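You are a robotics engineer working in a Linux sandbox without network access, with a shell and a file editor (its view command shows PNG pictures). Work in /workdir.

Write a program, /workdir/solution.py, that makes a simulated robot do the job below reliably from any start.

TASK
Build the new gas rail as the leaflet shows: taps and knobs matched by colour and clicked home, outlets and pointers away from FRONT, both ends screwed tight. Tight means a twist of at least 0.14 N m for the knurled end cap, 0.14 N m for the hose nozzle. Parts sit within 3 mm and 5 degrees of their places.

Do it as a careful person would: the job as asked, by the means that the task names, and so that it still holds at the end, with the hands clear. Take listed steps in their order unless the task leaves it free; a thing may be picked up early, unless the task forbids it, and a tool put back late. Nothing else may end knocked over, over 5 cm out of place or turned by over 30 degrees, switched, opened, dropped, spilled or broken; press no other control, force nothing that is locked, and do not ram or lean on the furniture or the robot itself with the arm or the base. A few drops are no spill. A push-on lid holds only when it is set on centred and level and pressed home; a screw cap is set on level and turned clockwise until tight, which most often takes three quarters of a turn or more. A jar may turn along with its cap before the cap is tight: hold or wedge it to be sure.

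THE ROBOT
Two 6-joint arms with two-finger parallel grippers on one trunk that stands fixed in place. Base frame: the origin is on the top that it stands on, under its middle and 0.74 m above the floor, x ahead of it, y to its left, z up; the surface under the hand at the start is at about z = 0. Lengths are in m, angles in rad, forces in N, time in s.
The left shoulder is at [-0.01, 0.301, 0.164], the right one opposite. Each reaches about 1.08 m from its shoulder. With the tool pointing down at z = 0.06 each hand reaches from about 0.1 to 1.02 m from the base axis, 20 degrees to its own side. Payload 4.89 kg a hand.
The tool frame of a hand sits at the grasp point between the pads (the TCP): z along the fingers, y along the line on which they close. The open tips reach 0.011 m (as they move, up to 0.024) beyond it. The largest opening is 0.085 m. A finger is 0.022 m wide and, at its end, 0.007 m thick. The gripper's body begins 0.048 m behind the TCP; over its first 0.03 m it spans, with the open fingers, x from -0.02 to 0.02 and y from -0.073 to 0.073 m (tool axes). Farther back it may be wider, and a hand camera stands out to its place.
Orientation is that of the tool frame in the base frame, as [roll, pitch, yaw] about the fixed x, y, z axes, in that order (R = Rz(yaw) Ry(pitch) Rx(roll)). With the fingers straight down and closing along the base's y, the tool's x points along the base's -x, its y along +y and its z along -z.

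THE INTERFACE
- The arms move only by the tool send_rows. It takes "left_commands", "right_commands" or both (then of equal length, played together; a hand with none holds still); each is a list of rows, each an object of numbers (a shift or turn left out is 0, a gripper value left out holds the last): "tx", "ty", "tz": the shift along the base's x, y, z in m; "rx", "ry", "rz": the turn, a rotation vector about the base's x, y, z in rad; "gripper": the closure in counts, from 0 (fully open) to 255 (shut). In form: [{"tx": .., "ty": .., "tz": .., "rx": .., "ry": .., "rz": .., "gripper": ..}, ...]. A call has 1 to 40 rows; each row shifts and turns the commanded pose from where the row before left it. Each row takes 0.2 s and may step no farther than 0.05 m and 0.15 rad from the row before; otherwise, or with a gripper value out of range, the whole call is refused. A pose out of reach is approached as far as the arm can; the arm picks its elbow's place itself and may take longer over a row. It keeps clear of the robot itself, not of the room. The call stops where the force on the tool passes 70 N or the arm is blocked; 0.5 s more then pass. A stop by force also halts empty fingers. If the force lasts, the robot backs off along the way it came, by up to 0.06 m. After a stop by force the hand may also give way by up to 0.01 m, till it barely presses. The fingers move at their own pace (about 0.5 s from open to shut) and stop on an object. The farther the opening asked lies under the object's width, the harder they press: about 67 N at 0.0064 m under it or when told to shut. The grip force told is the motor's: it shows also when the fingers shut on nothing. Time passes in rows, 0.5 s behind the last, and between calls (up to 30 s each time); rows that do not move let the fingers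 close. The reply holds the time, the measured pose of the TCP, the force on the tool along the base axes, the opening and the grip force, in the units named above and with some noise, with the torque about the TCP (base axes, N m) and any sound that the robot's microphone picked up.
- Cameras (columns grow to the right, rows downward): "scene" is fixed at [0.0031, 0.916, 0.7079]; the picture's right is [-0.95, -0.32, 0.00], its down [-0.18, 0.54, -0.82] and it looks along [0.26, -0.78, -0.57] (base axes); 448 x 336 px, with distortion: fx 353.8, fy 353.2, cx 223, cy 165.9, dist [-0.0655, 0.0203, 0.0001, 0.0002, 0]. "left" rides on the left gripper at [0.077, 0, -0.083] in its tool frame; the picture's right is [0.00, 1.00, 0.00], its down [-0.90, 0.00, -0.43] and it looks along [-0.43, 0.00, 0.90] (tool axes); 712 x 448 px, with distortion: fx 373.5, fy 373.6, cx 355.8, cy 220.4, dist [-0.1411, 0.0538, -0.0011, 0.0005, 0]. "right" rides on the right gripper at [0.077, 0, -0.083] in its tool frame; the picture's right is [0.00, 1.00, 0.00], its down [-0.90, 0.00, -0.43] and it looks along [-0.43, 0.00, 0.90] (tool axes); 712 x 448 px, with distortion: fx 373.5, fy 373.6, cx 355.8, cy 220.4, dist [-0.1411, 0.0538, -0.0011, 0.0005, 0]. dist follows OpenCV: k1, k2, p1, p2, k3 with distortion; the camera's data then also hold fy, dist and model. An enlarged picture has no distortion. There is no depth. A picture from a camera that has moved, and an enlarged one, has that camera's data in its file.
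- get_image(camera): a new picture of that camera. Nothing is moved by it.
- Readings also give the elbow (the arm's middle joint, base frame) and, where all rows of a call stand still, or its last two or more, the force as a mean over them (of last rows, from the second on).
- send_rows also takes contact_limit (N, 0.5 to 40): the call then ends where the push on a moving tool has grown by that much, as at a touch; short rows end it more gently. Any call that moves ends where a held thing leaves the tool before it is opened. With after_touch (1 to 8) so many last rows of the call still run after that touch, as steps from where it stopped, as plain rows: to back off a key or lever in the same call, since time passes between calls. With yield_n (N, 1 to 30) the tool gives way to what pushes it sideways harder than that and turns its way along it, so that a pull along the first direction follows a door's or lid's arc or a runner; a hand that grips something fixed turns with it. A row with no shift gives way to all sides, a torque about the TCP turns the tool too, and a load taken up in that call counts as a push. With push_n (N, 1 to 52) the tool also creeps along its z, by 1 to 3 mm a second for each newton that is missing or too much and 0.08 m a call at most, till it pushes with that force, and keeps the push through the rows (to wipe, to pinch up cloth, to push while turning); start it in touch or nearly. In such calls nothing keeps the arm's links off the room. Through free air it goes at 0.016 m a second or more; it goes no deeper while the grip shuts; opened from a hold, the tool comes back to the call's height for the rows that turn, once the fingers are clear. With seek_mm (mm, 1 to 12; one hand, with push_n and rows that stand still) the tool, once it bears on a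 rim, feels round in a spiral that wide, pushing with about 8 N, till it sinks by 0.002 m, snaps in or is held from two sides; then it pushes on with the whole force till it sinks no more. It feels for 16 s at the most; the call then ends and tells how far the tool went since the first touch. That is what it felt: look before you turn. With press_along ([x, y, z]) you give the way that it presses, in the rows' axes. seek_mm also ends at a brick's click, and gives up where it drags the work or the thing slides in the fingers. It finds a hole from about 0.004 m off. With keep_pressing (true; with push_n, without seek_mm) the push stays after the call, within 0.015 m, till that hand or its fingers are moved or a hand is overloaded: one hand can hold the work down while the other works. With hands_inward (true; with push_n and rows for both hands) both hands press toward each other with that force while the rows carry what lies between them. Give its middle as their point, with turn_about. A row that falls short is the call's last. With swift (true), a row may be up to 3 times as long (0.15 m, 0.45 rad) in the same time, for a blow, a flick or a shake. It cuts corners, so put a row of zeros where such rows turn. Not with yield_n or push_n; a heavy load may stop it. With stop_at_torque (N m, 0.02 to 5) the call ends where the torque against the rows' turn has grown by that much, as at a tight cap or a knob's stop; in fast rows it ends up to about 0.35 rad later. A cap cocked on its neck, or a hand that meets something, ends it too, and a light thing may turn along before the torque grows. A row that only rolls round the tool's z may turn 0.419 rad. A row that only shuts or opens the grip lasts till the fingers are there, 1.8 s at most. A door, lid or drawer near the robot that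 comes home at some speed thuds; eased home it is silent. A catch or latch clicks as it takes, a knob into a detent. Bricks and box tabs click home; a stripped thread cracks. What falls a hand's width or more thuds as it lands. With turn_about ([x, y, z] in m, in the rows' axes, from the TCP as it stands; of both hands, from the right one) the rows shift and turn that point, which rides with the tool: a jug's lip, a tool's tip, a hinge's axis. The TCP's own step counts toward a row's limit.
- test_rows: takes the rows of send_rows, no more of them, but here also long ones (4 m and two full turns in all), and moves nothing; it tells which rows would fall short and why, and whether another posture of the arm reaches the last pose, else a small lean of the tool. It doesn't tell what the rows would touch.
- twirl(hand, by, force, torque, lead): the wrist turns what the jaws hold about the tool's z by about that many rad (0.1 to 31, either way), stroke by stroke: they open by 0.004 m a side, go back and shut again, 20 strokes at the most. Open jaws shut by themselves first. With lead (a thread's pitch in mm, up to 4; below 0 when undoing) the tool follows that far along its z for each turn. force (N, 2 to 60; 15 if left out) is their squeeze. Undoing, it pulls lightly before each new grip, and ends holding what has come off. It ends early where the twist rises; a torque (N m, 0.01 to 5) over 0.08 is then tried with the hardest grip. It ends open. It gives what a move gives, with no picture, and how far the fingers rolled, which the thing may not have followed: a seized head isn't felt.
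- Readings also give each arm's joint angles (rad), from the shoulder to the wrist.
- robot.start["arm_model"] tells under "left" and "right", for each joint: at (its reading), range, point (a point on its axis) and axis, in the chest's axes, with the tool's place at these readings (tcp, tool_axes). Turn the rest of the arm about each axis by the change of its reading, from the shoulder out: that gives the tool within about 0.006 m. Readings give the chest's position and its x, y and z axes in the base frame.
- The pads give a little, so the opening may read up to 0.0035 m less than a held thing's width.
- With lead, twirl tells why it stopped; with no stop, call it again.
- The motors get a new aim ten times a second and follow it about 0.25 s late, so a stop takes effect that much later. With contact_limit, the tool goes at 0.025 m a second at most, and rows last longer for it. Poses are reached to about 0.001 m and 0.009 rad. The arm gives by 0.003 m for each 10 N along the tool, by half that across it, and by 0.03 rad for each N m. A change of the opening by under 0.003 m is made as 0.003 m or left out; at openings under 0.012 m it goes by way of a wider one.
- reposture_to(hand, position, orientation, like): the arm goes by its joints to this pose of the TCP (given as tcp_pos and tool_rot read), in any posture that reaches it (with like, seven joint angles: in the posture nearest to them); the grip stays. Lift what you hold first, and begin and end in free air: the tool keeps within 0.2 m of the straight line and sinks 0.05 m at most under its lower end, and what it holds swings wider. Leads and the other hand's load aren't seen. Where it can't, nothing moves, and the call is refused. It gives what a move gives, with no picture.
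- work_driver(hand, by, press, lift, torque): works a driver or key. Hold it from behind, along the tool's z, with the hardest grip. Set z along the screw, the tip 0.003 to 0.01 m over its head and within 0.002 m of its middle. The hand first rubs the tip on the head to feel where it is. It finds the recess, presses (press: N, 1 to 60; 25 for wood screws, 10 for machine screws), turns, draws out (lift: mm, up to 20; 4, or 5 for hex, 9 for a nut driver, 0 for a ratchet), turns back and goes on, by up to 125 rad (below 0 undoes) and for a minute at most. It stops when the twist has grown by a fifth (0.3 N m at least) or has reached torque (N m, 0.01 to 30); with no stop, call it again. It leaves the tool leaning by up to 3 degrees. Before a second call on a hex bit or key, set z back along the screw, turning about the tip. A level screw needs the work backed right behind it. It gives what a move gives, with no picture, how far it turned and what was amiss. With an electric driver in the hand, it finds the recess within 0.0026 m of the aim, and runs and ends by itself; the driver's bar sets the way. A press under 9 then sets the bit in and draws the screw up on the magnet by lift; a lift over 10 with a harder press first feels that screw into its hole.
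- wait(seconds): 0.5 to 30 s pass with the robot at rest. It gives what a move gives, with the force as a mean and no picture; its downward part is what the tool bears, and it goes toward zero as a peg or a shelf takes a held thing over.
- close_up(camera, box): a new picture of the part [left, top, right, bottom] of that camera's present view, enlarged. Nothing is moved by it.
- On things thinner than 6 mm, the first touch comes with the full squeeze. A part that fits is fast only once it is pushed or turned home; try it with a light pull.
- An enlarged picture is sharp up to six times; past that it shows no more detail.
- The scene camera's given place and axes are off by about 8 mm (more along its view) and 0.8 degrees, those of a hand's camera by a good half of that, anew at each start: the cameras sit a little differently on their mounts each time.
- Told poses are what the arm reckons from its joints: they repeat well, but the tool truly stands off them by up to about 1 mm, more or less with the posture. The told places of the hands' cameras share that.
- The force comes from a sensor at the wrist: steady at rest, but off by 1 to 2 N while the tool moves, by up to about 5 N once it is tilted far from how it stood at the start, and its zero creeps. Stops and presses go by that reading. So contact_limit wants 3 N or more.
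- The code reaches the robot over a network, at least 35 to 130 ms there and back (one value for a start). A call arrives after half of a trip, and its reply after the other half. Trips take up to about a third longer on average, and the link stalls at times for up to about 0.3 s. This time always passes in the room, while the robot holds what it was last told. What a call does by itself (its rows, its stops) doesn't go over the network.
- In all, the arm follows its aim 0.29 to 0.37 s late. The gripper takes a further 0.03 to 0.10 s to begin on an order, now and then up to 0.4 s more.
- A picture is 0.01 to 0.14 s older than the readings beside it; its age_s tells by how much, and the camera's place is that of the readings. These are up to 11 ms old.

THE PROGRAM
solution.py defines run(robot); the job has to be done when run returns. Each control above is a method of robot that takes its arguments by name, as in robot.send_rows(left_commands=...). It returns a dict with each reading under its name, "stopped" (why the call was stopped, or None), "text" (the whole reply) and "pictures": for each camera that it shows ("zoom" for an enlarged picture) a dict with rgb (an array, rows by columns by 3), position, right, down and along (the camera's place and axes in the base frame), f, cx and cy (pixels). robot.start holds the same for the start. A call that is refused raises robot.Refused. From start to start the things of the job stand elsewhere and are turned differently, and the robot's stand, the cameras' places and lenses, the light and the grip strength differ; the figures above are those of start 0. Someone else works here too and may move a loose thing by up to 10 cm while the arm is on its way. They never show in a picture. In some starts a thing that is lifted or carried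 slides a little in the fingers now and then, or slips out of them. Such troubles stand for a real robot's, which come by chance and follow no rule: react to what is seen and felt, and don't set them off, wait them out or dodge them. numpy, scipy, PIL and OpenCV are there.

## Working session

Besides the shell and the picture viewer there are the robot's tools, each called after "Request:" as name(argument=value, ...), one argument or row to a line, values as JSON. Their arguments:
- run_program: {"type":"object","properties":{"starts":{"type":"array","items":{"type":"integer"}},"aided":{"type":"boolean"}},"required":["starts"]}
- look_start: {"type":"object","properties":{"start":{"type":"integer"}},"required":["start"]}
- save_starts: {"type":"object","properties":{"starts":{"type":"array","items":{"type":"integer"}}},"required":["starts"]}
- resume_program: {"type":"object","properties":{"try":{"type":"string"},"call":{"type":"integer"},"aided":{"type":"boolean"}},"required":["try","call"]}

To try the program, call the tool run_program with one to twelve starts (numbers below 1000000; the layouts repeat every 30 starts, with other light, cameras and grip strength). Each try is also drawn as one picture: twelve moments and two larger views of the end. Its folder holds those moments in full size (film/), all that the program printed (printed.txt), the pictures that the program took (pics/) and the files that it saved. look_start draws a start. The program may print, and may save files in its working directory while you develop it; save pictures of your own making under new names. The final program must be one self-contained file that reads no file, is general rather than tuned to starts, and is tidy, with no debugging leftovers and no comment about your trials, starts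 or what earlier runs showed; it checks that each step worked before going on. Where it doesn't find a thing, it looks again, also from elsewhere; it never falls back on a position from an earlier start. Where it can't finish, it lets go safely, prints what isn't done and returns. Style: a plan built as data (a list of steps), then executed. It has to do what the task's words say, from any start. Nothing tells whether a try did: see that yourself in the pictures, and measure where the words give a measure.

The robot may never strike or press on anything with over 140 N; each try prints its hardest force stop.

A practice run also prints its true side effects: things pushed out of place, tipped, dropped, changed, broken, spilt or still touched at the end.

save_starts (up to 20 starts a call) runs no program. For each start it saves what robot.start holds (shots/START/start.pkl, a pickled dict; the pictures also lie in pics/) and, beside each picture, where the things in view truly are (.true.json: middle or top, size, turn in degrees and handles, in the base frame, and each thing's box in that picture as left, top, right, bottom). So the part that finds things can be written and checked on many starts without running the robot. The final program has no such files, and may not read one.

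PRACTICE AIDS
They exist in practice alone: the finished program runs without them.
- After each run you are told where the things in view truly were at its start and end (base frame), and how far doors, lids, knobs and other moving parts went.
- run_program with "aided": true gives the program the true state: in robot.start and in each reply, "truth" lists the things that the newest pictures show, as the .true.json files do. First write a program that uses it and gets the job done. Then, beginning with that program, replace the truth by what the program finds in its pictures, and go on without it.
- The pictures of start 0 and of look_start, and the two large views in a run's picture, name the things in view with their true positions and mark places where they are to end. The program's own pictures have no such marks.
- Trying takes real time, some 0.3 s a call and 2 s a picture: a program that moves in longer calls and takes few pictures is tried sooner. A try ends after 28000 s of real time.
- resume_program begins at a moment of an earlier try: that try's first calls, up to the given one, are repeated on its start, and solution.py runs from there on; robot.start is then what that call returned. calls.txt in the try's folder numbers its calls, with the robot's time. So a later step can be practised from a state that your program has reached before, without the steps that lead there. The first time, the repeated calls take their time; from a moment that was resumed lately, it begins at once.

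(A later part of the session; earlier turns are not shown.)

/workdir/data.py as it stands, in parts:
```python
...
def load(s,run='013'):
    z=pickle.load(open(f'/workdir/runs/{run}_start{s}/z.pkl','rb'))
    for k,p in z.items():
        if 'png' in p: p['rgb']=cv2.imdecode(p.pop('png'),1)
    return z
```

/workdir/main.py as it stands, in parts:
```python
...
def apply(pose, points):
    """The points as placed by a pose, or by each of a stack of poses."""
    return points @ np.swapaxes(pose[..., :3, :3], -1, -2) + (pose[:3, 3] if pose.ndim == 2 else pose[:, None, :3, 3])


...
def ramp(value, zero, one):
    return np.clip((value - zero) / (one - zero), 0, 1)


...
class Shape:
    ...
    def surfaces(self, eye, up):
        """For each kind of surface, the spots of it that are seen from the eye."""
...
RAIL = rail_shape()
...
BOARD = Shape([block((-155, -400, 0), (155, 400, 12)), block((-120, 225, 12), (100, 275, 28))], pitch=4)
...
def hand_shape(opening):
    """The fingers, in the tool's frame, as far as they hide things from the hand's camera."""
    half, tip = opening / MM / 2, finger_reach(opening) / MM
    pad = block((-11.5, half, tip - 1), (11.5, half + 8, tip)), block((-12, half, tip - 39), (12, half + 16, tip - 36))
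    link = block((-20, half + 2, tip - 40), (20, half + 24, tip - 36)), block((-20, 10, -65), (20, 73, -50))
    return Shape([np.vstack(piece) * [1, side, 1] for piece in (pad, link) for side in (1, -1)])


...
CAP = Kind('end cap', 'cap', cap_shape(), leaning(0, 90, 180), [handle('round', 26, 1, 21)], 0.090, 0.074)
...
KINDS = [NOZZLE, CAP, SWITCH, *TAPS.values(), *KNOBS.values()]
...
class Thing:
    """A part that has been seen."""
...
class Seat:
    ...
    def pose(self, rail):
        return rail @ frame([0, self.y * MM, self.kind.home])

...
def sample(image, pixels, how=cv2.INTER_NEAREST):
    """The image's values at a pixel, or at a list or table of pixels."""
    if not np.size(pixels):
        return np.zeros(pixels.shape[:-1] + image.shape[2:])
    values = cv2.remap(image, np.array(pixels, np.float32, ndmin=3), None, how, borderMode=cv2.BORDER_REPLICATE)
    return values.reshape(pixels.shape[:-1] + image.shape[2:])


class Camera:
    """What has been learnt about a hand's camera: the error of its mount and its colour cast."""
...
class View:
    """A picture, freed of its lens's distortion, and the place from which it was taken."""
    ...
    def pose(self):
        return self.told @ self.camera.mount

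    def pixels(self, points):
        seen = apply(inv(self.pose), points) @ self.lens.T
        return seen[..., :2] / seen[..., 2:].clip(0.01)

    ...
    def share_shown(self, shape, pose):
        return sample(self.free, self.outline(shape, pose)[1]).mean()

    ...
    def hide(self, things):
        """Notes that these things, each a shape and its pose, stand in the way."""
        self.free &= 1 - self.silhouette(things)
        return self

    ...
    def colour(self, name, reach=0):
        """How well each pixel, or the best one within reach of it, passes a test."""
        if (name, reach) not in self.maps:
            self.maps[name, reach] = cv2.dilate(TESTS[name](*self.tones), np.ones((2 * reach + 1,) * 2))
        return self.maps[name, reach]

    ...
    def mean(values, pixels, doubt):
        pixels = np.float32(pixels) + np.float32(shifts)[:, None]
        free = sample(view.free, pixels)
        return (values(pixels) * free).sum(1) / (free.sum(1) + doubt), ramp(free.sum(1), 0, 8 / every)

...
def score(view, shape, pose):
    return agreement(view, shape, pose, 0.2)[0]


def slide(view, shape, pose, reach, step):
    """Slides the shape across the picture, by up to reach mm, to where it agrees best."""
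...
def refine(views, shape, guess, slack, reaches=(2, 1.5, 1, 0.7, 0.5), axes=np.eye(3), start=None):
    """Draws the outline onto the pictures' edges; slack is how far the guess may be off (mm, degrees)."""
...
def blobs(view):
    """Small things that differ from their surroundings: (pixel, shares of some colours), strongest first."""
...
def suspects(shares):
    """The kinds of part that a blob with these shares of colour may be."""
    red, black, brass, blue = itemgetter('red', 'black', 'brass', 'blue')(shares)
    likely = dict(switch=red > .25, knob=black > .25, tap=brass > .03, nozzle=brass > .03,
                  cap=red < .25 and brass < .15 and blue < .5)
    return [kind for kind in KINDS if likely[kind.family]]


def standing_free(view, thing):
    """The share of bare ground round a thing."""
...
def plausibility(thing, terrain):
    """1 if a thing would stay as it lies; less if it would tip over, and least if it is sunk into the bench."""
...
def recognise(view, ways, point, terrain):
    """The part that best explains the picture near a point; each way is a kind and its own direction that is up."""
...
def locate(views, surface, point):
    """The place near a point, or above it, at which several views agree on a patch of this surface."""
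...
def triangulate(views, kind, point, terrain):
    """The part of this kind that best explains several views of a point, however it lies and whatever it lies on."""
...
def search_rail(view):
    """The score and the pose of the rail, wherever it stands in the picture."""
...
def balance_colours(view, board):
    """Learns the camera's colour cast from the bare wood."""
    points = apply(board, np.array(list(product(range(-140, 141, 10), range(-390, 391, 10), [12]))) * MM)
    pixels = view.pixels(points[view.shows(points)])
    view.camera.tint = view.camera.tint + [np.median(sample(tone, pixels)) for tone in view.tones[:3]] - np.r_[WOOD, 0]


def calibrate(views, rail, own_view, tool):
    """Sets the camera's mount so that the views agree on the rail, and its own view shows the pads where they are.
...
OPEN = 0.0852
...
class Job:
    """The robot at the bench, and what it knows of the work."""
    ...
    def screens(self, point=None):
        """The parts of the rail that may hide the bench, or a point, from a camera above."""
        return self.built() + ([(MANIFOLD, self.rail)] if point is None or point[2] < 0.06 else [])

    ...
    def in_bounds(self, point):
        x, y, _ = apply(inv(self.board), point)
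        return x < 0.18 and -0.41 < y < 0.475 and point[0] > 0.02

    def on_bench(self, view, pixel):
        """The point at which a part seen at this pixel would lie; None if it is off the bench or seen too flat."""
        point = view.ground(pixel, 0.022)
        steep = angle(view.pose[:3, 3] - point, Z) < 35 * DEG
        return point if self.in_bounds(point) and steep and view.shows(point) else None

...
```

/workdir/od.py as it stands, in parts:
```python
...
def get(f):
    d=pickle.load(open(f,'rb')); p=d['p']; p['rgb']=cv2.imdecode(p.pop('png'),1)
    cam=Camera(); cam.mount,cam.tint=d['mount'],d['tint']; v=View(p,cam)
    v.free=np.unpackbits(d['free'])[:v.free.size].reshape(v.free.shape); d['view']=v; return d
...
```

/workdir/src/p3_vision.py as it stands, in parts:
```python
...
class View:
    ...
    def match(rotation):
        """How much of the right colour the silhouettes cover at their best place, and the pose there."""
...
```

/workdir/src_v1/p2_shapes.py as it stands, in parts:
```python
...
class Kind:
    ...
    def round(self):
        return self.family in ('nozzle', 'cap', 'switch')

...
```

View /workdir/runs/025_start109/film.png

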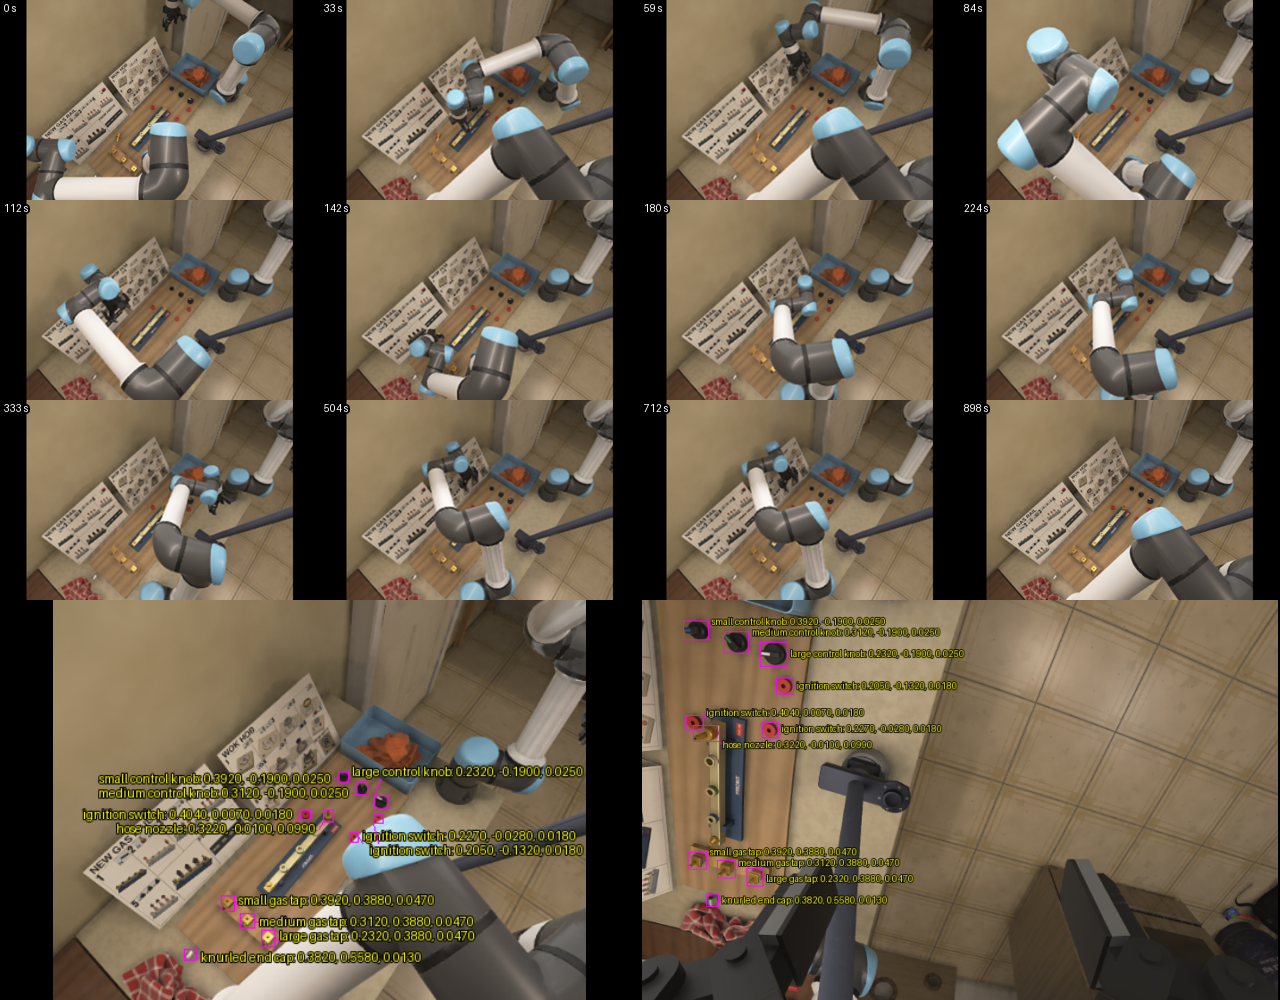

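```bash
cd /workdir && ls runs/025_start109 && ls runs/025_start109/pics | wc -l && ls -d runs/*start19 runs/*start49 runs/*start79 && for d in runs/*start19 runs/*start49 runs/*start79; do echo $d; tail -3 $d/printed.txt | cut -c1-200; done; cat t_plan.py; cat dev.py | head -120
```

```text
calls.txt
film
film.png
pics
printed.txt
solution.py
332
runs/013_start19
runs/016_start19
runs/017_start19
runs/019_start49
runs/022_start79
runs/013_start19
runs/016_start19
362 Setback: there is no way to take the end cap
412 Setback: the end cap is not where it was seen
429 Not done: screw on the end cap; click in the blue tap; click in the green tap; click in the white tap; set a switch on the blue tap; set a switch on the green tap; set a switch on the white tap; c
runs/017_start19
647 The gas rail is built.
runs/019_start49
669 The gas rail is built.
runs/022_start79
The gas rail is built.
import os; os.environ['OMP_NUM_THREADS']='1'
from main import *
import pickle,time,sys,re
np.set_printoptions(precision=2,suppress=True,linewidth=170)
L={int(b.split()[0]):[(m[0].strip(),np.array(eval(m[1])),m[2],m[3]) for m in re.findall(r'([a-z \-]+) (\[[^\]]+\]) y(\S+) t(\w+)',b.split('\n')[1])] for b in open('layouts.txt').read().split('== ')[1:]}
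class Fake:
    class Refused(Exception): pass
    def __init__(s,n): s.start=pickle.load(open(f'shots/{n}/start.pkl','rb'))
    def test_rows(s,**k): return {'text':'ok'}
def world(n):
    job=Job(Fake(n)); T=L[n]
    M=[t[1] for t in T if 'manifold' in t[0] or 'board' in t[0]]
    M=M[0] if M else [t[1] for t in T if 'large tap' in t[0]][0]-[-.09,.258,0]
    job.rail=job.board=frame([M[0],M[1],0]); job.arm=job.arms['left']; job.use=lambda a:setattr(job,'arm',a)
    for name,c,yaw,tilt in T:
        col=dict(small='blue',medium='green',large='white').get(name.split()[0])
        k=NOZZLE if 'nozzle' in name else CAP if 'cap' in name else SWITCH if 'switch' in name else TAPS[col] if name.endswith(' tap') else KNOBS[col] if 'knob' in name else None
        if k is None: continue
        yaw=float(yaw)*DEG; t=float(tilt)*DEG
        if k.round: R=turn(Z*(yaw+YAW0 if k is not SWITCH or t>1.4 else np.pi))@turn(Y*t)
        else: R=turn(Z*(yaw+np.pi/2))
        mid=dict(nozzle=[0,0,24.5],cap=[0,0,11],switch=[0,0,5.5],tap=[8,0,18.5],knob=[0,0,13.5])[k.family]
        job.loose.append(Thing(k,frame(c-R@np.array(mid)*MM,R)))
    return job,M
YAW0=0
if __name__=='__main__':
  YAW0=float(sys.argv[1])*DEG
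  for n in map(int,sys.argv[2:]):
    job,M=world(n); out=[]; t0=time.time()
    for st in PLAN[3:]:
        seat=st.subject; th=[t for t in job.loose if t.kind is seat.kind]
        if not th: continue
        th=th[0]
        try:
            g=job.choose(th,seat,job.arms.values()); dest='' if g.stopover is None else 'UP' if len(g.stopover)==24 else 'TILT' if len(g.stopover)>100 else 'LIE'
            lean=angle(g.tool[:3,2],-Z)/DEG; sl=slant(g.load.pose)/DEG
            if lean>1 or g.cost>1.3 or dest or g.opening-g.width<.01: out.append(f"{seat.kind.family}:{g.arm.side[0]} c{g.cost:.1f} l{lean:.0f} s{sl:.0f}{'v' if g.load.pose[0,2]<-.25 else ''} g{(g.opening-g.width)*1e3:.0f} {dest}")
        except Setback as e: out.append('FAIL '+str(e))
        job.loose.remove(th); job.filled.append(seat)
    print(n,round(time.time()-t0),' | '.join(out),flush=True)
"""Development wrapper: logs to log.txt and saves overlays; main.py stays clean."""
import os; os.environ['OMP_NUM_THREADS']='1'; os.environ['OPENBLAS_NUM_THREADS']='1'
import sys,time,functools,traceback,importlib.util,pickle
import numpy as np, cv2
cv2.setNumThreads(1)
spec=importlib.util.spec_from_file_location('main','/workdir/main.py'); m=importlib.util.module_from_spec(spec); sys.modules['main']=m; spec.loader.exec_module(m)
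np.set_printoptions(precision=1,suppress=True,linewidth=200)
S=dict(t=0,n=0,job=None,k=0,truth=None,depth=0,bad=0,calls=0)
MAXBAD,MAXT,MAXCPU=14,2600,900
class Abort(BaseException): pass
LOG=open('log.txt','w')
def log(*a): print(f"{S['t']:6.1f} #{S['calls']}",' '*S['depth'],*a,file=LOG,flush=True)
def P(p): return f"{p[:3,3]*1e3} tilt{m.angle(p[:3,2],m.Z)/m.DEG:.0f} z>{np.arctan2(p[1,2],p[0,2])/m.DEG:.0f} x>{np.arctan2(p[1,0],p[0,0])/m.DEG:.0f}"
_vi=m.View.__init__
def vi(v,p,c): _vi(v,p,c); v.picture=p
m.View.__init__=vi
def draw(v,shape,pose,name,**extra):
    im=np.ascontiguousarray(v.rgb[...,::-1]).copy()
    if shape is not None:
        px=v.outline(shape,pose)[1]
        for u in px[m.sample(v.free,px)>0]: cv2.circle(im,tuple((u*16).round().astype(int)),14,(255,0,255),-1,cv2.LINE_AA,4)
    S['k']+=1; f=f"o{S['k']:03d}_{name.replace(' ','_')}"; cv2.imwrite(f+'.jpg',im,[1,80])
    p=dict(v.picture); p['png']=cv2.imencode('.png',p.pop('rgb'))[1]
    j=S['job']; a=j.arm
    pickle.dump(dict(p=p,mount=v.camera.mount,tint=v.camera.tint,free=np.packbits(v.free),pose=pose,rail=j.rail,board=j.board,tool=a.pose,opening=a.opening,truth=S['truth'],**extra),open(f+'.pkl','wb'))
    return f[:4]
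class Proxy:
    def __init__(s,r): s._r=r; s.start=r.start; s.Refused=r.Refused
    def __getattr__(s,name):
        def f(**k):
            if S['t']>MAXT or S['bad']>MAXBAD or time.process_time()>MAXCPU: raise Abort()
            r=getattr(s._r,name)(**k); S['t']=r.get('time',S['t']); S['calls']+=1
            if name=='send_rows':
                h='left' if 'left_commands' in k else 'right'; rows=k[h+'_commands']
                d=np.array([[x.get(c,0) for c in('tx','ty','tz','rx','ry','rz')] for x in rows]).sum(0)
                log('.',h[0],len(rows),d[:3]*1e3,f'{np.linalg.norm(d[3:]):.2f}',rows[0].get('gripper',''),' '.join(f'{a[:4]}={b}' for a,b in k.items() if 'comm' not in a and 'along' not in a),'->',np.array(r[h+'_tcp_pos'])*1e3,'F',np.array(r[h+'_ft_force']),'Tz',r[h+'_ft_torque'][2],'w',round(r[h+'_gripper_width']*1e3,1),round(r[h+'_finger_force']),'q',round(r[h+'_joint angles'][-1],2),r.get('heard') or '',(r['stopped'] or '').split('hand): ')[-1].split('; the commanded')[0][:110])
            elif name=='test_rows':
                if 'short' in r['text']: log('oracle',r['text'][:200])
            if r.get('truth'): S['truth']=r['truth']['things'] if isinstance(r['truth'],dict) else r['truth']
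            return r
        return f
def wrap(owner,name,after=None,before=None):
    fn=getattr(owner,name)
    @functools.wraps(fn)
    def g(*a,**k):
        if before: log(*before(*a,**k))
        S['depth']+=1; t0=time.process_time()
        try: r=fn(*a,**k)
        finally: S['depth']-=1
        if after: log(*after(r,*a,**k),f'{time.process_time()-t0:.1f}s')
        return r
    setattr(owner,name,g)
_ji=m.Job.__init__
def ji(j,r): _ji(j,r); S['job']=j
m.Job.__init__=ji
def tr(p):
    if not S['truth']: return ''
    t=min((t for t in S['truth'] if 'centre' in t),key=lambda t:np.linalg.norm(t['centre']-p)); return f"TRUE {t['name'][:12]} {(t['centre']-p)*1e3} y{t.get('yaw')} t{t.get('tilt')}" if np.linalg.norm(t['centre']-p)<.03 else 'JUNK'
def ident(t,v,ways,point,_):
    kinds=sorted({k.name for k,_ in ways})
    if sys._getframe(2).f_code.co_name!='identify': return ('id',t and f'{t.score:.2f}')
    f=draw(v,t and t.kind.shape,t and t.pose,'id',kinds=kinds,point=point,kind=t and t.kind.name,score=t and t.score)
    return ('ID',t.kind.name,f'{t.score:.2f}',t.middle*1e3,P(t.pose).split('] ')[1],len(kinds),f,tr(t.middle)) if t else ('ID none',point*1e3,len(kinds),f,tr(point))
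wrap(m,'recognise',ident)
wrap(m,'triangulate',lambda t,vs,kind,point,_:('STUDY',kind.name,f'{t.score:.2f}',t.middle*1e3,P(t.pose).split('] ')[1],*[draw(v,kind.shape,t.pose,'study',kind=kind.name,point=point,score=t.score) for v in vs],tr(t.middle)))
_pol=m.polish
def pol(vs,shape,guesses,*a,**k):
    r=_pol(vs,shape,guesses,*a,**k)
    who=sys._getframe(1).f_code.co_name
    if who in('examine','look_again'):
        g=guesses[0]; kind=[x.name for x in m.KINDS if x.shape is shape][0]
        log('FIT',who,kind,f'{r[0]:.2f}','d',(m.apply(r[1],shape.middle)-m.apply(g,shape.middle))*1e3,m.turn_between(g,r[1])/m.DEG,draw(vs[0],shape,r[1],who,guess=g,kind=kind,score=r[0]))
    return r
m.polish=pol
def held(r,v,shape,g,ax):
    kind=[x.name for x in m.KINDS if x.shape is shape][0]; d=m.departure(shape,g,r[1],ax)
    return 'FIT','check_load',kind,f'{r[0]:.2f}','d',d[:3],d[3:],draw(v,shape,r[1],'check_load',guess=g,kind=kind,score=r[0])
wrap(m,'fit_held',held)
wrap(m,'fit_rail',lambda r,v,sh,g,*a:('RAIL',f'{r[0]:.2f}',r[1][:3,3]*1e3,(r[1][:3,3]-g[:3,3])*1e3,f'{np.arctan2(r[1][1,0],r[1][0,0])/m.DEG:.2f}',draw(v,sh,r[1],'rail',guess=g) if r[0]<.55 else ''))
wrap(m,'calibrate',lambda r,v,g,*a:('CAL',len(v),P(r[0]),f'{r[1]:.2f}',v[0].camera.mount[:3,3]*1e3,m.turn_between(np.eye(4),v[0].camera.mount)/m.DEG))
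wrap(m.Job,'choose',lambda g,job,t,seat,_:('GRIP',t.kind.name,g.arm.side,f'cost {g.cost:.1f} lean {m.angle(g.tool[:3,2],-m.Z)/m.DEG:.0f} slant {m.slant(g.load.pose)/m.DEG:.0f} open {g.opening*1e3:.0f}','tool',g.tool[:3,3]*1e3,'hold',g.load.middle*1e3,g.load.pose[:3,2].round(2).tolist(),'stopover',g.stopover is not None and len(g.stopover)))
def nm(x): return x.kind.name if isinstance(x,m.Seat) else x if isinstance(x,str) else np.array(x)*1e3 if isinstance(x,(tuple,np.ndarray)) and np.size(x)<4 else x.name if isinstance(x,m.Kind) else ''
for n in('set_up','put_on','screw','click','inspect','recover','insert','set_down','scan','regrip','study'):
    wrap(m.Job,n,before=lambda job,*a,n=n:('==',n,*[nm(x) for x in a]))
for st in m.PLAN: st.actions=tuple(getattr(m.Job,a.__name__) for a in st.actions)
def _print(*a): S['bad']+=1; log('!!',*a); print(f"{S['t']:.0f}",*a)
m.print=_print
CFG=eval(open('/workdir/inject.txt').read())
_follow=m.Arm.follow
def follow(arm,*legs,opening=None):
    job=S['job']; rng=S.get('rng')
    if arm.load and len(legs)==2 and job.seat not in S.setdefault('tried',set()):
        S['tried'].add(job.seat)
        if S.setdefault('drops',0)<CFG.get('most',3) and rng.random()<CFG.get(arm.load.kind.family,0):
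            S['drops']+=1; k=int(len(legs[0])*rng.uniform(0,CFG.get('far',.8)))
            if k: _follow(arm,legs[0][:k])
            log('!! DROP',arm.load.kind.name,arm.pose[:3,3]*1e3)
            arm.robot.send_rows(**{arm.side+'_commands':[dict(gripper=max(0,round(255*(1-(arm.opening+.012)/m.OPEN))))]})
            arm.robot.wait(seconds=.5)
            arm.robot.send_rows(**{arm.side+'_commands':[dict(gripper=255)]})
            arm.send(m.STILL)
    _follow(arm,*legs,opening=opening)
m.Arm.follow=follow
_press=m.Arm.press
def press(arm):
    job=S['job']
    if job.seat not in S.setdefault('pressed',set()):
        S['pressed'].add(job.seat)
        if not arm.clicked and S['rng'].random()<CFG.get('press',0): log('!! NO PRESS'); return False
    return _press(arm)
m.Arm.press=press
def run(robot):
    S['rng']=np.random.default_rng(int(robot.start['pictures']['left']['rgb'].sum())%99991)
    try: m.run(Proxy(robot))
    except Abort: log('!! ABORT'); print('ABORT')
    except Exception: log('!!',traceback.format_exc()); raise
    finally: log('!! cpu',round(time.process_time()))
```

```bash
cd /workdir && cat stub.py && python - <<'E'
import json,glob,numpy as np,os
np.set_printoptions(precision=3,suppress=True)
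fs=sorted(glob.glob('runs/025_start109/pics/*.json'))
print(json.load(open(fs[10])).keys())
calls={int(l.split()[0]):l.split()[1] for l in open('runs/025_start109/calls.txt') if l[0].isdigit()}
out=[]
for f in fs:
    d=json.load(open(f)); p=np.array(d['position']); a=np.array(d['along']); r=np.array(d['right']); dn=np.array(d['down'])
    w,h=712,448
    ray=a+r*(w/2-d['cx'])/d['f']+dn*(h/2-d['cy'])/d['f']
    g=p+ray*(0.02-p[2])/ray[2]
    out.append(f"{os.path.basename(f)[:-5]}:{g[0]*1e3:.0f},{g[1]*1e3:.0f}")
print(' '.join(out))
E
```

```text
import sys; sys.path.insert(0,'/workdir')
from dev import run
dict_keys(['position', 'right', 'down', 'along', 'f', 'cx', 'cy', 'age_s'])
000_left:561,576 000_right:683,-372 000_scene:-124,-192 016_right:433,30 020_right:340,242 023_right:382,126 027_right:344,9 028_right:344,9 032_right:371,-91 033_zoom:394,-194 034_zoom:404,2 035_zoom:227,-36 036_zoom:203,-139 037_zoom:313,-203 038_zoom:241,-188 040_zoom:287,-31 041_zoom:491,-222 042_zoom:194,-278 043_zoom:499,-125 045_zoom:316,-44 048_right:242,-70 049_zoom:354,-29 050_zoom:189,-280 052_zoom:289,-28 053_zoom:53,-39 054_zoom:317,-43 055_zoom:382,-224 056_zoom:44,40 068_left:434,32 072_left:343,239 075_left:383,124 079_left:343,8 080_left:343,8 084_left:372,229 085_zoom:448,287 086_zoom:214,389 087_zoom:286,-35 088_zoom:290,280 089_zoom:305,400 090_zoom:393,398 092_zoom:411,347 093_zoom:347,396 094_zoom:500,77 095_zoom:343,359 096_zoom:434,312 100_left:371,500 101_zoom:351,282 102_zoom:290,285 103_zoom:223,395 104_zoom:309,396 105_zoom:393,396 107_zoom:261,600 108_zoom:379,535 109_zoom:374,594 110_zoom:345,389 111_zoom:176,527 112_zoom:379,552 113_zoom:345,353 118_zoom:439,290 129_left:374,76 130_zoom:333,30 143_left:330,-42 144_zoom:321,-42 174_left:353,-20 175_zoom:347,-27 179_left:252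,59 180_zoom:54,-34 181_zoom:290,-32 182_zoom:359,-34 183_zoom:450,82 184_zoom:54,-2 188_zoom:473,-55 191_zoom:499,-60 194_zoom:499,-48 198_zoom:473,86 201_zoom:499,80 204_zoom:499,92 208_left:402,-7 209_zoom:289,-32 210_zoom:464,-273 211_zoom:498,-135 214_left:349,285 215_zoom:352,276 218_zoom:14,-46 222_zoom:14,-47 225_zoom:13,-48 229_left:403,-70 230_zoom:289,-32 231_zoom:500,-131 234_zoom:467,37 237_zoom:493,32 240_zoom:494,44 244_left:401,-56 245_zoom:289,-32 246_zoom:499,-133 249_left:349,285 250_zoom:351,275 253_zoom:483,-125 256_zoom:510,-127 259_zoom:510,-122 263_left:401,-72 264_zoom:289,-32 265_zoom:499,-131 268_zoom:466,37 271_zoom:494,31 274_zoom:494,42 279_zoom:483,30 282_zoom:461,30 285_zoom:487,22 288_zoom:488,38 292_left:402,-63 293_zoom:290,-33 294_zoom:500,-132 297_left:349,284 298_zoom:352,276 301_left:402,-70 302_zoom:288,-32 303_zoom:500,-131 306_zoom:466,39 309_zoom:494,33 312_zoom:494,45 316_left:400,-54 317_zoom:289,-34 318_zoom:499,-133 321_left:351,286 322_zoom:352,275 325_left:400,-69 326_zoom:289,-32 327_zoom:500,-131 330_zoom:467,38 333_zoom:494,33 336_zoom:494,44 340_left:402,-56 341_zoom:289,-33 342_zoom:499,-134 345_left:351,285 346_zoom:352,275 349_left:400,-70 350_zoom:288,-33 353_zoom:468,38 356_zoom:493,33 359_zoom:494,45 369_zoom:468,-215 372_zoom:496,-219 375_zoom:496,-209 379_right:401,60 380_zoom:286,-32 381_zoom:286,286 390_zoom:463,167 393_zoom:489,162 396_zoom:489,173 400_left:400,74 401_zoom:413,346 402_zoom:285,285 403_zoom:499,-82 406_left:354,277 407_zoom:352,267 410_left:400,60 411_zoom:501,-97 412_zoom:285,285 415_zoom:464,167 418_zoom:490,162 421_zoom:491,173 425_left:401,76 426_zoom:411,346 427_zoom:285,285
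```

```bash
cd /workdir && mkdir -p v && python - <<'E'
import cv2,numpy as np
names=['100_left','108_zoom','112_zoom','109_zoom','183_zoom','198_zoom','201_zoom','204_zoom','234_zoom']
ims=[]
for n in names:
    im=cv2.imread(f'runs/025_start109/pics/{n}.png'); im=cv2.resize(im,(474,298)); cv2.putText(im,n,(5,20),0,.7,(0,255,255),2); ims.append(im)
cv2.imwrite('v/a.png',np.vstack([np.hstack(ims[i:i+3]) for i in (0,3,6)]))
E
```

```text
(no output)
```

View /workdir/v/a.png

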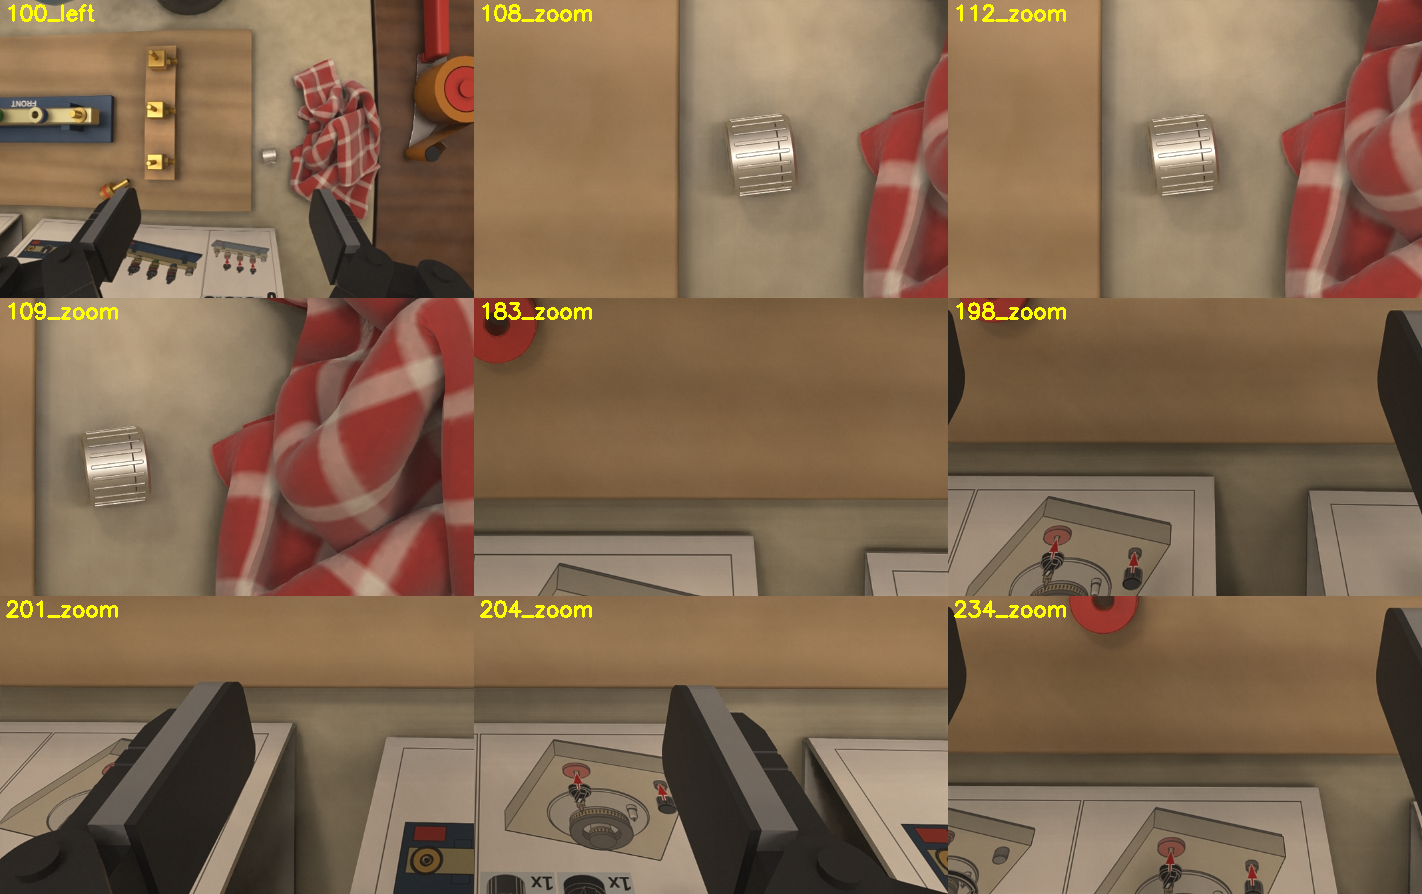

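```bash
cd /workdir && cat > replay.py <<'E'
"""Rebuilds calibration from the pictures of a self-contained run (dev only)."""
import os; os.environ['OMP_NUM_THREADS']='1'
from main import *
import json,glob,pickle
np.set_printoptions(precision=2,suppress=True,linewidth=170)
def pic(run,name):
    f=f'runs/{run}/pics/{name}'; d=json.load(open(f+'.json')); d['rgb']=cv2.imread(f+'.png')[...,::-1].copy(); return d
class Fake:
    class Refused(Exception): pass
    def __init__(s,n): s.start=pickle.load(open(f'shots/{n}/start.pkl','rb'))
    def test_rows(s,**k): return {'text':'ok'}
class Replay:
    def __init__(s,run,layout,side,names):
        s.run=run; s.job=job=Job(Fake(layout)); s.arm=arm=job.arms[side]; job.arm=arm
        s.plain=pic(run,names[0])
        views=[s.view(n) for n in names[:4]]
        rail=search_rail(views[0])[1]
        own=View(pic(run,names[4]),arm.camera)
        job.rail,mis=calibrate(views,rail,own,own.told@inv(arm.eye))
        view=views[0].hide([(RAIL,job.rail)])
        _,g=slide(view,BOARD,job.rail,20,2.5); job.board=refine([view],BOARD,g,[9,9,.1,.1,.1,2],(5,4,3,2,2))
        balance_colours(view,job.board); print('cal',mis,job.rail[:3,3]*1e3,job.board[:3,3]*1e3,arm.camera.tint)
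    def view(s,n,behind=(),opening=OPEN):
        v=View(pic(s.run,n),s.arm.camera)
        return v.hide([(hand_shape(opening),v.told@inv(s.arm.eye)),*behind])
E
cat > t109.py <<'E'
from replay import *
R=Replay('025_start109',19,'left',['068_left','072_left','075_left','079_left','080_left']); job=R.job
v=R.view('100_left',job.screens())
for px,sh in blobs(v):
    p=job.on_bench(v,px)
    if p is not None and p[1]>.5: print(p*1e3,{k:round(float(x),2) for k,x in sh.items()},{k.family for k in suspects(sh)})
for n in '108_zoom','112_zoom':
    v=R.view(n); p=np.array([.382,.556,.022])
    t=recognise(v,[(CAP,up) for up in CAP.rests],p,job.terrain)
    if t is None: print(n,None); continue
    print(n,t.score,t.middle*1e3,t.pose[:3,2],'score',score(v,CAP.shape,t.pose),'free',standing_free(v,t),'plaus',plausibility(t,job.terrain))
    for name,pts in CAP.shape.surfaces(apply(inv(t.pose),v.pose[:3,3]),t.pose[2,:3]):
        if name!='ribbed' and len(pts): print('  ',name,len(pts),sample(v.colour(name),v.pixels(apply(t.pose,pts))).mean())
    print('tones',[float(sample(x,v.pixels(t.middle+[0,0,.013]))) for x in v.tones])
for names,p in ((['198_zoom','201_zoom','204_zoom'],[.49,.085,.022]),(['234_zoom','237_zoom','240_zoom'],[.49,.037,.022]),(['390_zoom','393_zoom','396_zoom'],[.485,.167,.022])):
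    vs=[R.view(n) for n in names]; p=np.array(p)
    for place in locate(vs,'steel',p),p:
        t=triangulate(vs,CAP,place,job.terrain); print(names[0],round(t.score,2),t.middle*1e3,t.pose[:3,2],[round(float(score(v,CAP.shape,t.pose)),2) for v in vs],[round(float(v.share_shown(CAP.shape,t.pose)),2) for v in vs],job.in_bounds(t.middle))
E
python t109.py
```

```text
cal 0.17194546805253424 [322.32 129.85   0.  ] [321.77 130.57  -0.54] [ 0.02 -0.01  4.81]
[263.66 604.4   22.  ] {'red': 0.15, 'black': 0.04, 'brass': 0.0, 'blue': 0.0} {'cap'}
[380.44 540.68  22.  ] {'red': 0.0, 'black': 0.0, 'brass': 0.0, 'blue': 0.0} {'cap'}
[375.58 598.93  22.  ] {'red': 0.45, 'black': 0.0, 'brass': 0.0, 'blue': 0.0} {'switch'}
[179.92 531.83  22.  ] {'red': 0.0, 'black': 0.0, 'brass': 0.0, 'blue': 0.0} {'cap'}
[380.38 558.16  22.  ] {'red': 0.0, 'black': 0.0, 'brass': 0.0, 'blue': 0.0} {'cap'}
108_zoom 0.20368722203553888 [382.67 559.46  14.19] [-0.2   0.97  0.13] score 0.4064358599206438 free 0.9826562 plaus 0.6
   steel 12 0.98984814
tones [0.03196665644645691, 0.09744200855493546, 0.6701459884643555, 0.016830965876579285]
112_zoom 0.3518581831198233 [382.74 559.2   14.11] [-0.18  0.98  0.12] score 0.42354015234104486 free 0.97735906 plaus 1
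   steel 12 0.9905741
tones [0.03207823634147644, 0.09523854404687881, 0.6750783920288086, 0.016093000769615173]
198_zoom 0.17 [489.47 125.89  14.43] [-0.22 -0.21  0.95] [0.05, 0.17, 0.28] [1.0, 1.0, 0.53] True
198_zoom 0.16 [485.89  72.74  15.12] [0.11 0.44 0.89] [0.0, 0.46, 0.02] [1.0, 0.11, 0.67] True
234_zoom 0.26 [506.4   80.64  13.81] [-0.48  0.21  0.85] [0.26, 0.18, 0.34] [0.88, 1.0, 0.17] False
234_zoom 0.29 [482.97  34.68  27.98] [ 0.2  -0.89  0.41] [0.0, 0.76, 0.1] [1.0, 0.44, 0.32] True
390_zoom 0.3 [511.08 239.46  15.33] [-0.95  0.02 -0.3 ] [0.2, 0.12, 0.59] [0.31, 1.0, 0.36] False
390_zoom 0.29 [483.88 164.27  27.41] [ 0.19 -0.89  0.41] [0.01, 0.77, 0.11] [1.0, 0.43, 0.31] True
```

```bash
cd /workdir && grep -h STUDY runs/02*/log.txt runs/019*/log.txt 2>/dev/null | sed 's/.*STUDY //' | python -c "
import sys,re,collections
D=collections.defaultdict(list)
for l in sys.stdin:
    m=re.match(r'([a-z ]+) (\d\.\d+)',l); k=m[1].split()[-1]
    D[k,'TRUE' if 'TRUE' in l else 'JUNK' if 'JUNK' in l else '?'].append(float(m[2]))
for k in sorted(D): print(k,sorted(D[k]))
"; grep -h 'ID end cap' runs/02*/log.txt runs/019*/log.txt | sed 's/.*ID end cap //' | awk '{t=($0~/tilt(8|9|10)[0-9] /)?"side":"other"; printf "%s %s\n",t,$1}' | sort | awk '{a[$1]=a[$1]" "$2} END{for(k in a) print k,a[k]}' | cut -c1-1500
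```

```text
('cap', '?') [0.47, 0.57, 0.59, 0.6]
('cap', 'JUNK') [0.21, 0.21, 0.22, 0.25, 0.35, 0.36]
('cap', 'TRUE') [0.22, 0.25, 0.26, 0.26, 0.27, 0.27, 0.27, 0.27, 0.27, 0.28, 0.28, 0.33, 0.34, 0.34, 0.39, 0.45, 0.47, 0.5, 0.5, 0.52, 0.54, 0.57, 0.6, 0.61, 0.64, 0.64]
('knob', 'JUNK') [0.05, 0.06, 0.06, 0.06, 0.07, 0.08, 0.08, 0.08, 0.09, 0.09, 0.09, 0.09, 0.09, 0.09, 0.1, 0.1, 0.11, 0.11, 0.11, 0.13, 0.13, 0.14, 0.16, 0.16, 0.16, 0.17, 0.18, 0.18, 0.18, 0.18, 0.19, 0.2, 0.21, 0.21, 0.21, 0.21, 0.21, 0.21, 0.23, 0.24, 0.24, 0.31]
('knob', 'TRUE') [0.5, 0.5, 0.5, 0.51, 0.53, 0.54, 0.56, 0.62, 0.62, 0.62, 0.65, 0.66, 0.66, 0.68, 0.69, 0.7, 0.7, 0.72, 0.72, 0.72, 0.72, 0.73, 0.74, 0.76, 0.76, 0.76, 0.76, 0.77, 0.77, 0.77, 0.77, 0.77, 0.77, 0.78, 0.78, 0.79, 0.79, 0.81, 0.83]
('nozzle', '?') [0.56]
('nozzle', 'TRUE') [0.6, 0.61, 0.61, 0.62, 0.63, 0.63, 0.63, 0.64, 0.68]
('switch', '?') [0.53, 0.8, 0.82]
('switch', 'JUNK') [0.15, 0.16, 0.25, 0.26, 0.26]
('switch', 'TRUE') [0.72, 0.73, 0.74, 0.76, 0.78, 0.79, 0.79, 0.8, 0.8, 0.8, 0.81, 0.82, 0.82, 0.82]
('tap', 'TRUE') [0.57, 0.57, 0.57, 0.58, 0.58, 0.58, 0.59, 0.59, 0.6, 0.6, 0.61, 0.61, 0.61, 0.61, 0.62, 0.62, 0.62, 0.63, 0.63, 0.63, 0.63, 0.63, 0.63, 0.63, 0.63, 0.64, 0.64, 0.64, 0.64, 0.64, 0.64, 0.65, 0.67, 0.68, 0.68, 0.68, 0.69, 0.7, 0.71, 0.71, 0.71, 0.71, 0.71]
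side  0.00 0.00 0.00 0.00 0.00 0.00 0.00 0.00 0.00 0.00 0.01 0.01 0.01 0.01 0.01 0.01 0.01 0.01 0.01 0.01 0.01 0.01 0.01 0.01 0.02 0.02 0.02 0.02 0.02 0.02 0.02 0.02 0.02 0.02 0.02 0.02 0.02 0.02 0.02 0.02 0.02 0.02 0.02 0.02 0.02 0.03 0.03 0.03 0.03 0.03 0.03 0.03 0.03 0.03 0.03 0.03 0.04 0.04 0.04 0.04 0.04 0.04 0.04 0.04 0.04 0.04 0.04 0.04 0.04 0.04 0.04 0.05 0.05 0.05 0.05 0.05 0.05 0.05 0.06 0.06 0.06 0.06 0.06 0.06 0.06 0.06 0.06 0.06 0.06 0.06 0.06 0.06 0.06 0.07 0.07 0.07 0.07 0.07 0.07 0.07 0.07 0.07 0.07 0.07 0.08 0.08 0.08 0.08 0.08 0.08 0.08 0.08 0.08 0.08 0.08 0.08 0.09 0.09 0.09 0.09 0.09 0.09 0.09 0.09 0.09 0.09 0.09 0.09 0.09 0.09 0.09 0.10 0.10 0.10 0.10 0.10 0.10 0.10 0.10 0.10 0.10 0.10 0.10 0.10 0.10 0.10 0.10 0.10 0.10 0.10 0.10 0.10 0.11 0.11 0.11 0.11 0.11 0.11 0.11 0.11 0.11 0.11 0.11 0.11 0.12 0.12 0.12 0.12 0.12 0.12 0.12 0.12 0.12 0.13 0.13 0.13 0.13 0.13 0.13 0.13 0.13 0.13 0.13 0.13 0.14 0.14 0.15 0.15 0.15 0.15 0.16 0.16 0.16 0.17 0.17 0.17 0.17 0.17 0.18 0.18 0.18 0.18 0.19 0.20 0.20 0.21 0.22 0.23 0.23 0.23 0.23 0.23 0.24 0.24 0.26 0.29 0.35 0.39
other  0.00 0.00 0.00 0.00 0.00 0.00 0.00 0.00 0.00 0.00 0.00 0.00 0.00 0.00 0.00 0.00 0.00 0.00 0.00 0.00 0.01 0.01 0.01 0.01 0.01 0.01 0.01 0.01 0.01 0.01 0.01 0.01 0.02 0.02 0.02 0.02 0.02 0.02 0.02 0.02 0.02 0.02 0.02 0.02 0.02 0.02 0.02 0.02 0.02 0.02 0.02 0.02 0.02 0.02 0.02 0.02 0.02 0.03 0.03 0.03 0.03 0.03 0.03 0.03 0.03 0.03 0.03 0.03 0.03 0.03 0.03 0.03 0.03 0.03 0.03 0.03 0.03 0.03 0.03 0.03 0.03 0.03 0.03 0.03 0.03 0.03 0.03 0.03 0.03 0.03 0.03 0.04 0.04 0.04 0.04 0.04 0.04 0.04 0.04 0.04 0.04 0.04 0.04 0.04 0.04 0.04 0.04 0.04 0.04 0.04 0.04 0.04 0.04 0.04 0.04 0.04 0.04 0.04 0.04 0.04 0.04 0.04 0.04 0.04 0.04 0.04 0.04 0.04 0.04 0.05 0.05 0.05 0.05 0.05 0.05 0.05 0.05 0.05 0.05 0.05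 0.05 0.05 0.05 0.05 0.05 0.05 0.05 0.05 0.05 0.05 0.05 0.05 0.05 0.05 0.05 0.05 0.05 0.05 0.05 0.05 0.05 0.05 0.05 0.05 0.05 0.05 0.05 0.05 0.05 0.05 0.05 0.05 0.05 0.05 0.05 0.05 0.05 0.05 0.05 0.05 0.05 0.05 0.05 0.05 0.05 0.05 0.05 0.05 0.05 0.05 0.05 0.05 0.05 0.05 0.05 0.05 0.05 0.05 0.05 0.05 0.05 0.05 0.05 0.05 0.05 0.05 0.05 0.05 0.05 0.05 0.05 0.05 0.05 0.05 0.05 0.05 0.05 0.05 0.05 0.06 0.06 0.06 0.06 0.06 0.06 0.06 0.06 0.06 0.06 0.06 0.06 0.06 0.06 0.06 0.06 0.06 0.06 0.06 0.06 0.06 0.06 0.06 0.06 0.06 0.06 0.06 0.06 0.06 0.06 0.06 0.06 0.06 0.06 0.06 0.06 0.06 0.06 0.06 0.06 0.06 0.06 0.06 0.06 0.06 0.06 0.06 0.06 0.06 0.06 0.06 0.06 0.06 0.06 0.06 0.06 0.06 0.06 0.06 0.06 0.06 0.06 0.06 0.07 0.07 0.07 0.07 0.07 0.07 0.07 0.07 0.07 0.07 0.07 0.07 0.07 0.07 0.07 0.07 0.0
```

```bash
cd /workdir && cat od.py; ls runs/*/o*_study.pkl | wc -l; ls runs/*/o*_id.pkl | wc -l; nproc; cat > t_st2.py <<'E'
from replay import *
import collections,sys
from multiprocessing import Pool
def load(f):
    d=pickle.load(open(f,'rb')); p=dict(d['p']); p['rgb']=cv2.imdecode(p.pop('png'),1)
    c=Camera(); c.mount=d['mount']; c.tint=d['tint']; v=View(p,c); v.free=np.unpackbits(d['free'])[:v.free.size].reshape(v.free.shape); return d,v
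KIND={k.name:k for k in KINDS}
def one(run):
    G=collections.defaultdict(list); out=[]
    for f in sorted(glob.glob(run+'/o*_study.pkl')):
        d,v=load(f); G[d['pose'].tobytes()].append((d,v,f))
    for g in G.values():
        d=g[0][0]
        if not d.get('truth') or 'kind' not in d: continue
        k=KIND[d['kind']]; t=Thing(k,d['pose']); word=k.family
        T=[x for x in d['truth'] if 'centre' in x and word in x['name']]
        dist=min([norm(x['centre']-t.middle) for x in T],default=1)
        out.append((k.family,dist,[float(score(v,k.shape,t.pose)) for _,v,_ in g],[float(v.share_shown(k.shape,t.pose)) for _,v,_ in g],[f for *_,f in g]))
    return out
if __name__=='__main__':
    R=sum(Pool(4).map(one,sorted(glob.glob('runs/019*')+glob.glob('runs/02[013]*'))),[]); pickle.dump(R,open('studies.pkl','wb')); print(len(R))
E
python t_st2.py && python - <<'E'
import pickle,numpy as np
from main import ramp
R=pickle.load(open('/workdir/studies.pkl','rb'))
def f_old(s,h): return np.mean(s)*ramp(max(h),.3,.8)
def f_geo(s,h):
    w=ramp(np.array(h),.3,.8)+1e-6; return np.exp(np.average(np.log(np.array(s)+.01),weights=w))*w.max()
def f_w(s,h):
    w=ramp(np.array(h),.3,.8)+1e-6; return np.average(s,weights=w)*w.max()
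for fam in 'cap','knob','switch','tap','nozzle':
  for f in f_old,f_w,f_geo:
    t=sorted(round(float(f(s,h)),2) for k,d,s,h,_ in R if k==fam and d<.015); j=sorted(round(float(f(s,h)),2) for k,d,s,h,_ in R if k==fam and d>=.015)
    print(fam,f.__name__,'true',t[:14],'junk',j[-7:])
for k,d,s,h,fs in R:
    if k=='cap' and np.mean(s)<.42: print(round(d*1e3),np.round(s,2),np.round(h,1),fs[0][5:26])
E
```

```text
"""Offline access to saved overlays."""
from dv import *
def get(f):
    d=pickle.load(open(f,'rb')); p=d['p']; p['rgb']=cv2.imdecode(p.pop('png'),1)
    cam=Camera(); cam.mount,cam.tint=d['mount'],d['tint']; v=View(p,cam)
    v.free=np.unpackbits(d['free'])[:v.free.size].reshape(v.free.shape); d['view']=v; return d
def files(run,*ks): return [glob.glob(f'/workdir/runs/{run}/o{int(k):03d}_*.pkl')[0] for k in ks]
BY={k.name:k for k in KINDS}
def plain_for(run,d):
    """The plain picture taken from the same place as a saved overlay."""
    for f in sorted(glob.glob(f'/workdir/runs/{run}/pics/*[lr]*t.json')):
        if 'true' not in f and norm(np.array(json.load(open(f))['position'])-d['p']['position'])<3e-4: return View(pic(f[:-5]+'.png'),d['view'].camera)
562
4136
2
Still running in the background as job /tmp/bash_jobs.1000/c783abcb5c30 (pid 2524).
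```

```bash
cd /workdir && cat /tmp/bash_jobs.1000/c783abcb5c30/stderr; ps aux | grep python | head; free -m
```

```text
agent     2562  0.0  0.0   4320  2668 ?        S    03:49   0:00 grep python
               total        used        free      shared  buff/cache   available
Mem:            3984        1822        2253          13          66        2162
Swap:              0           0           0
```

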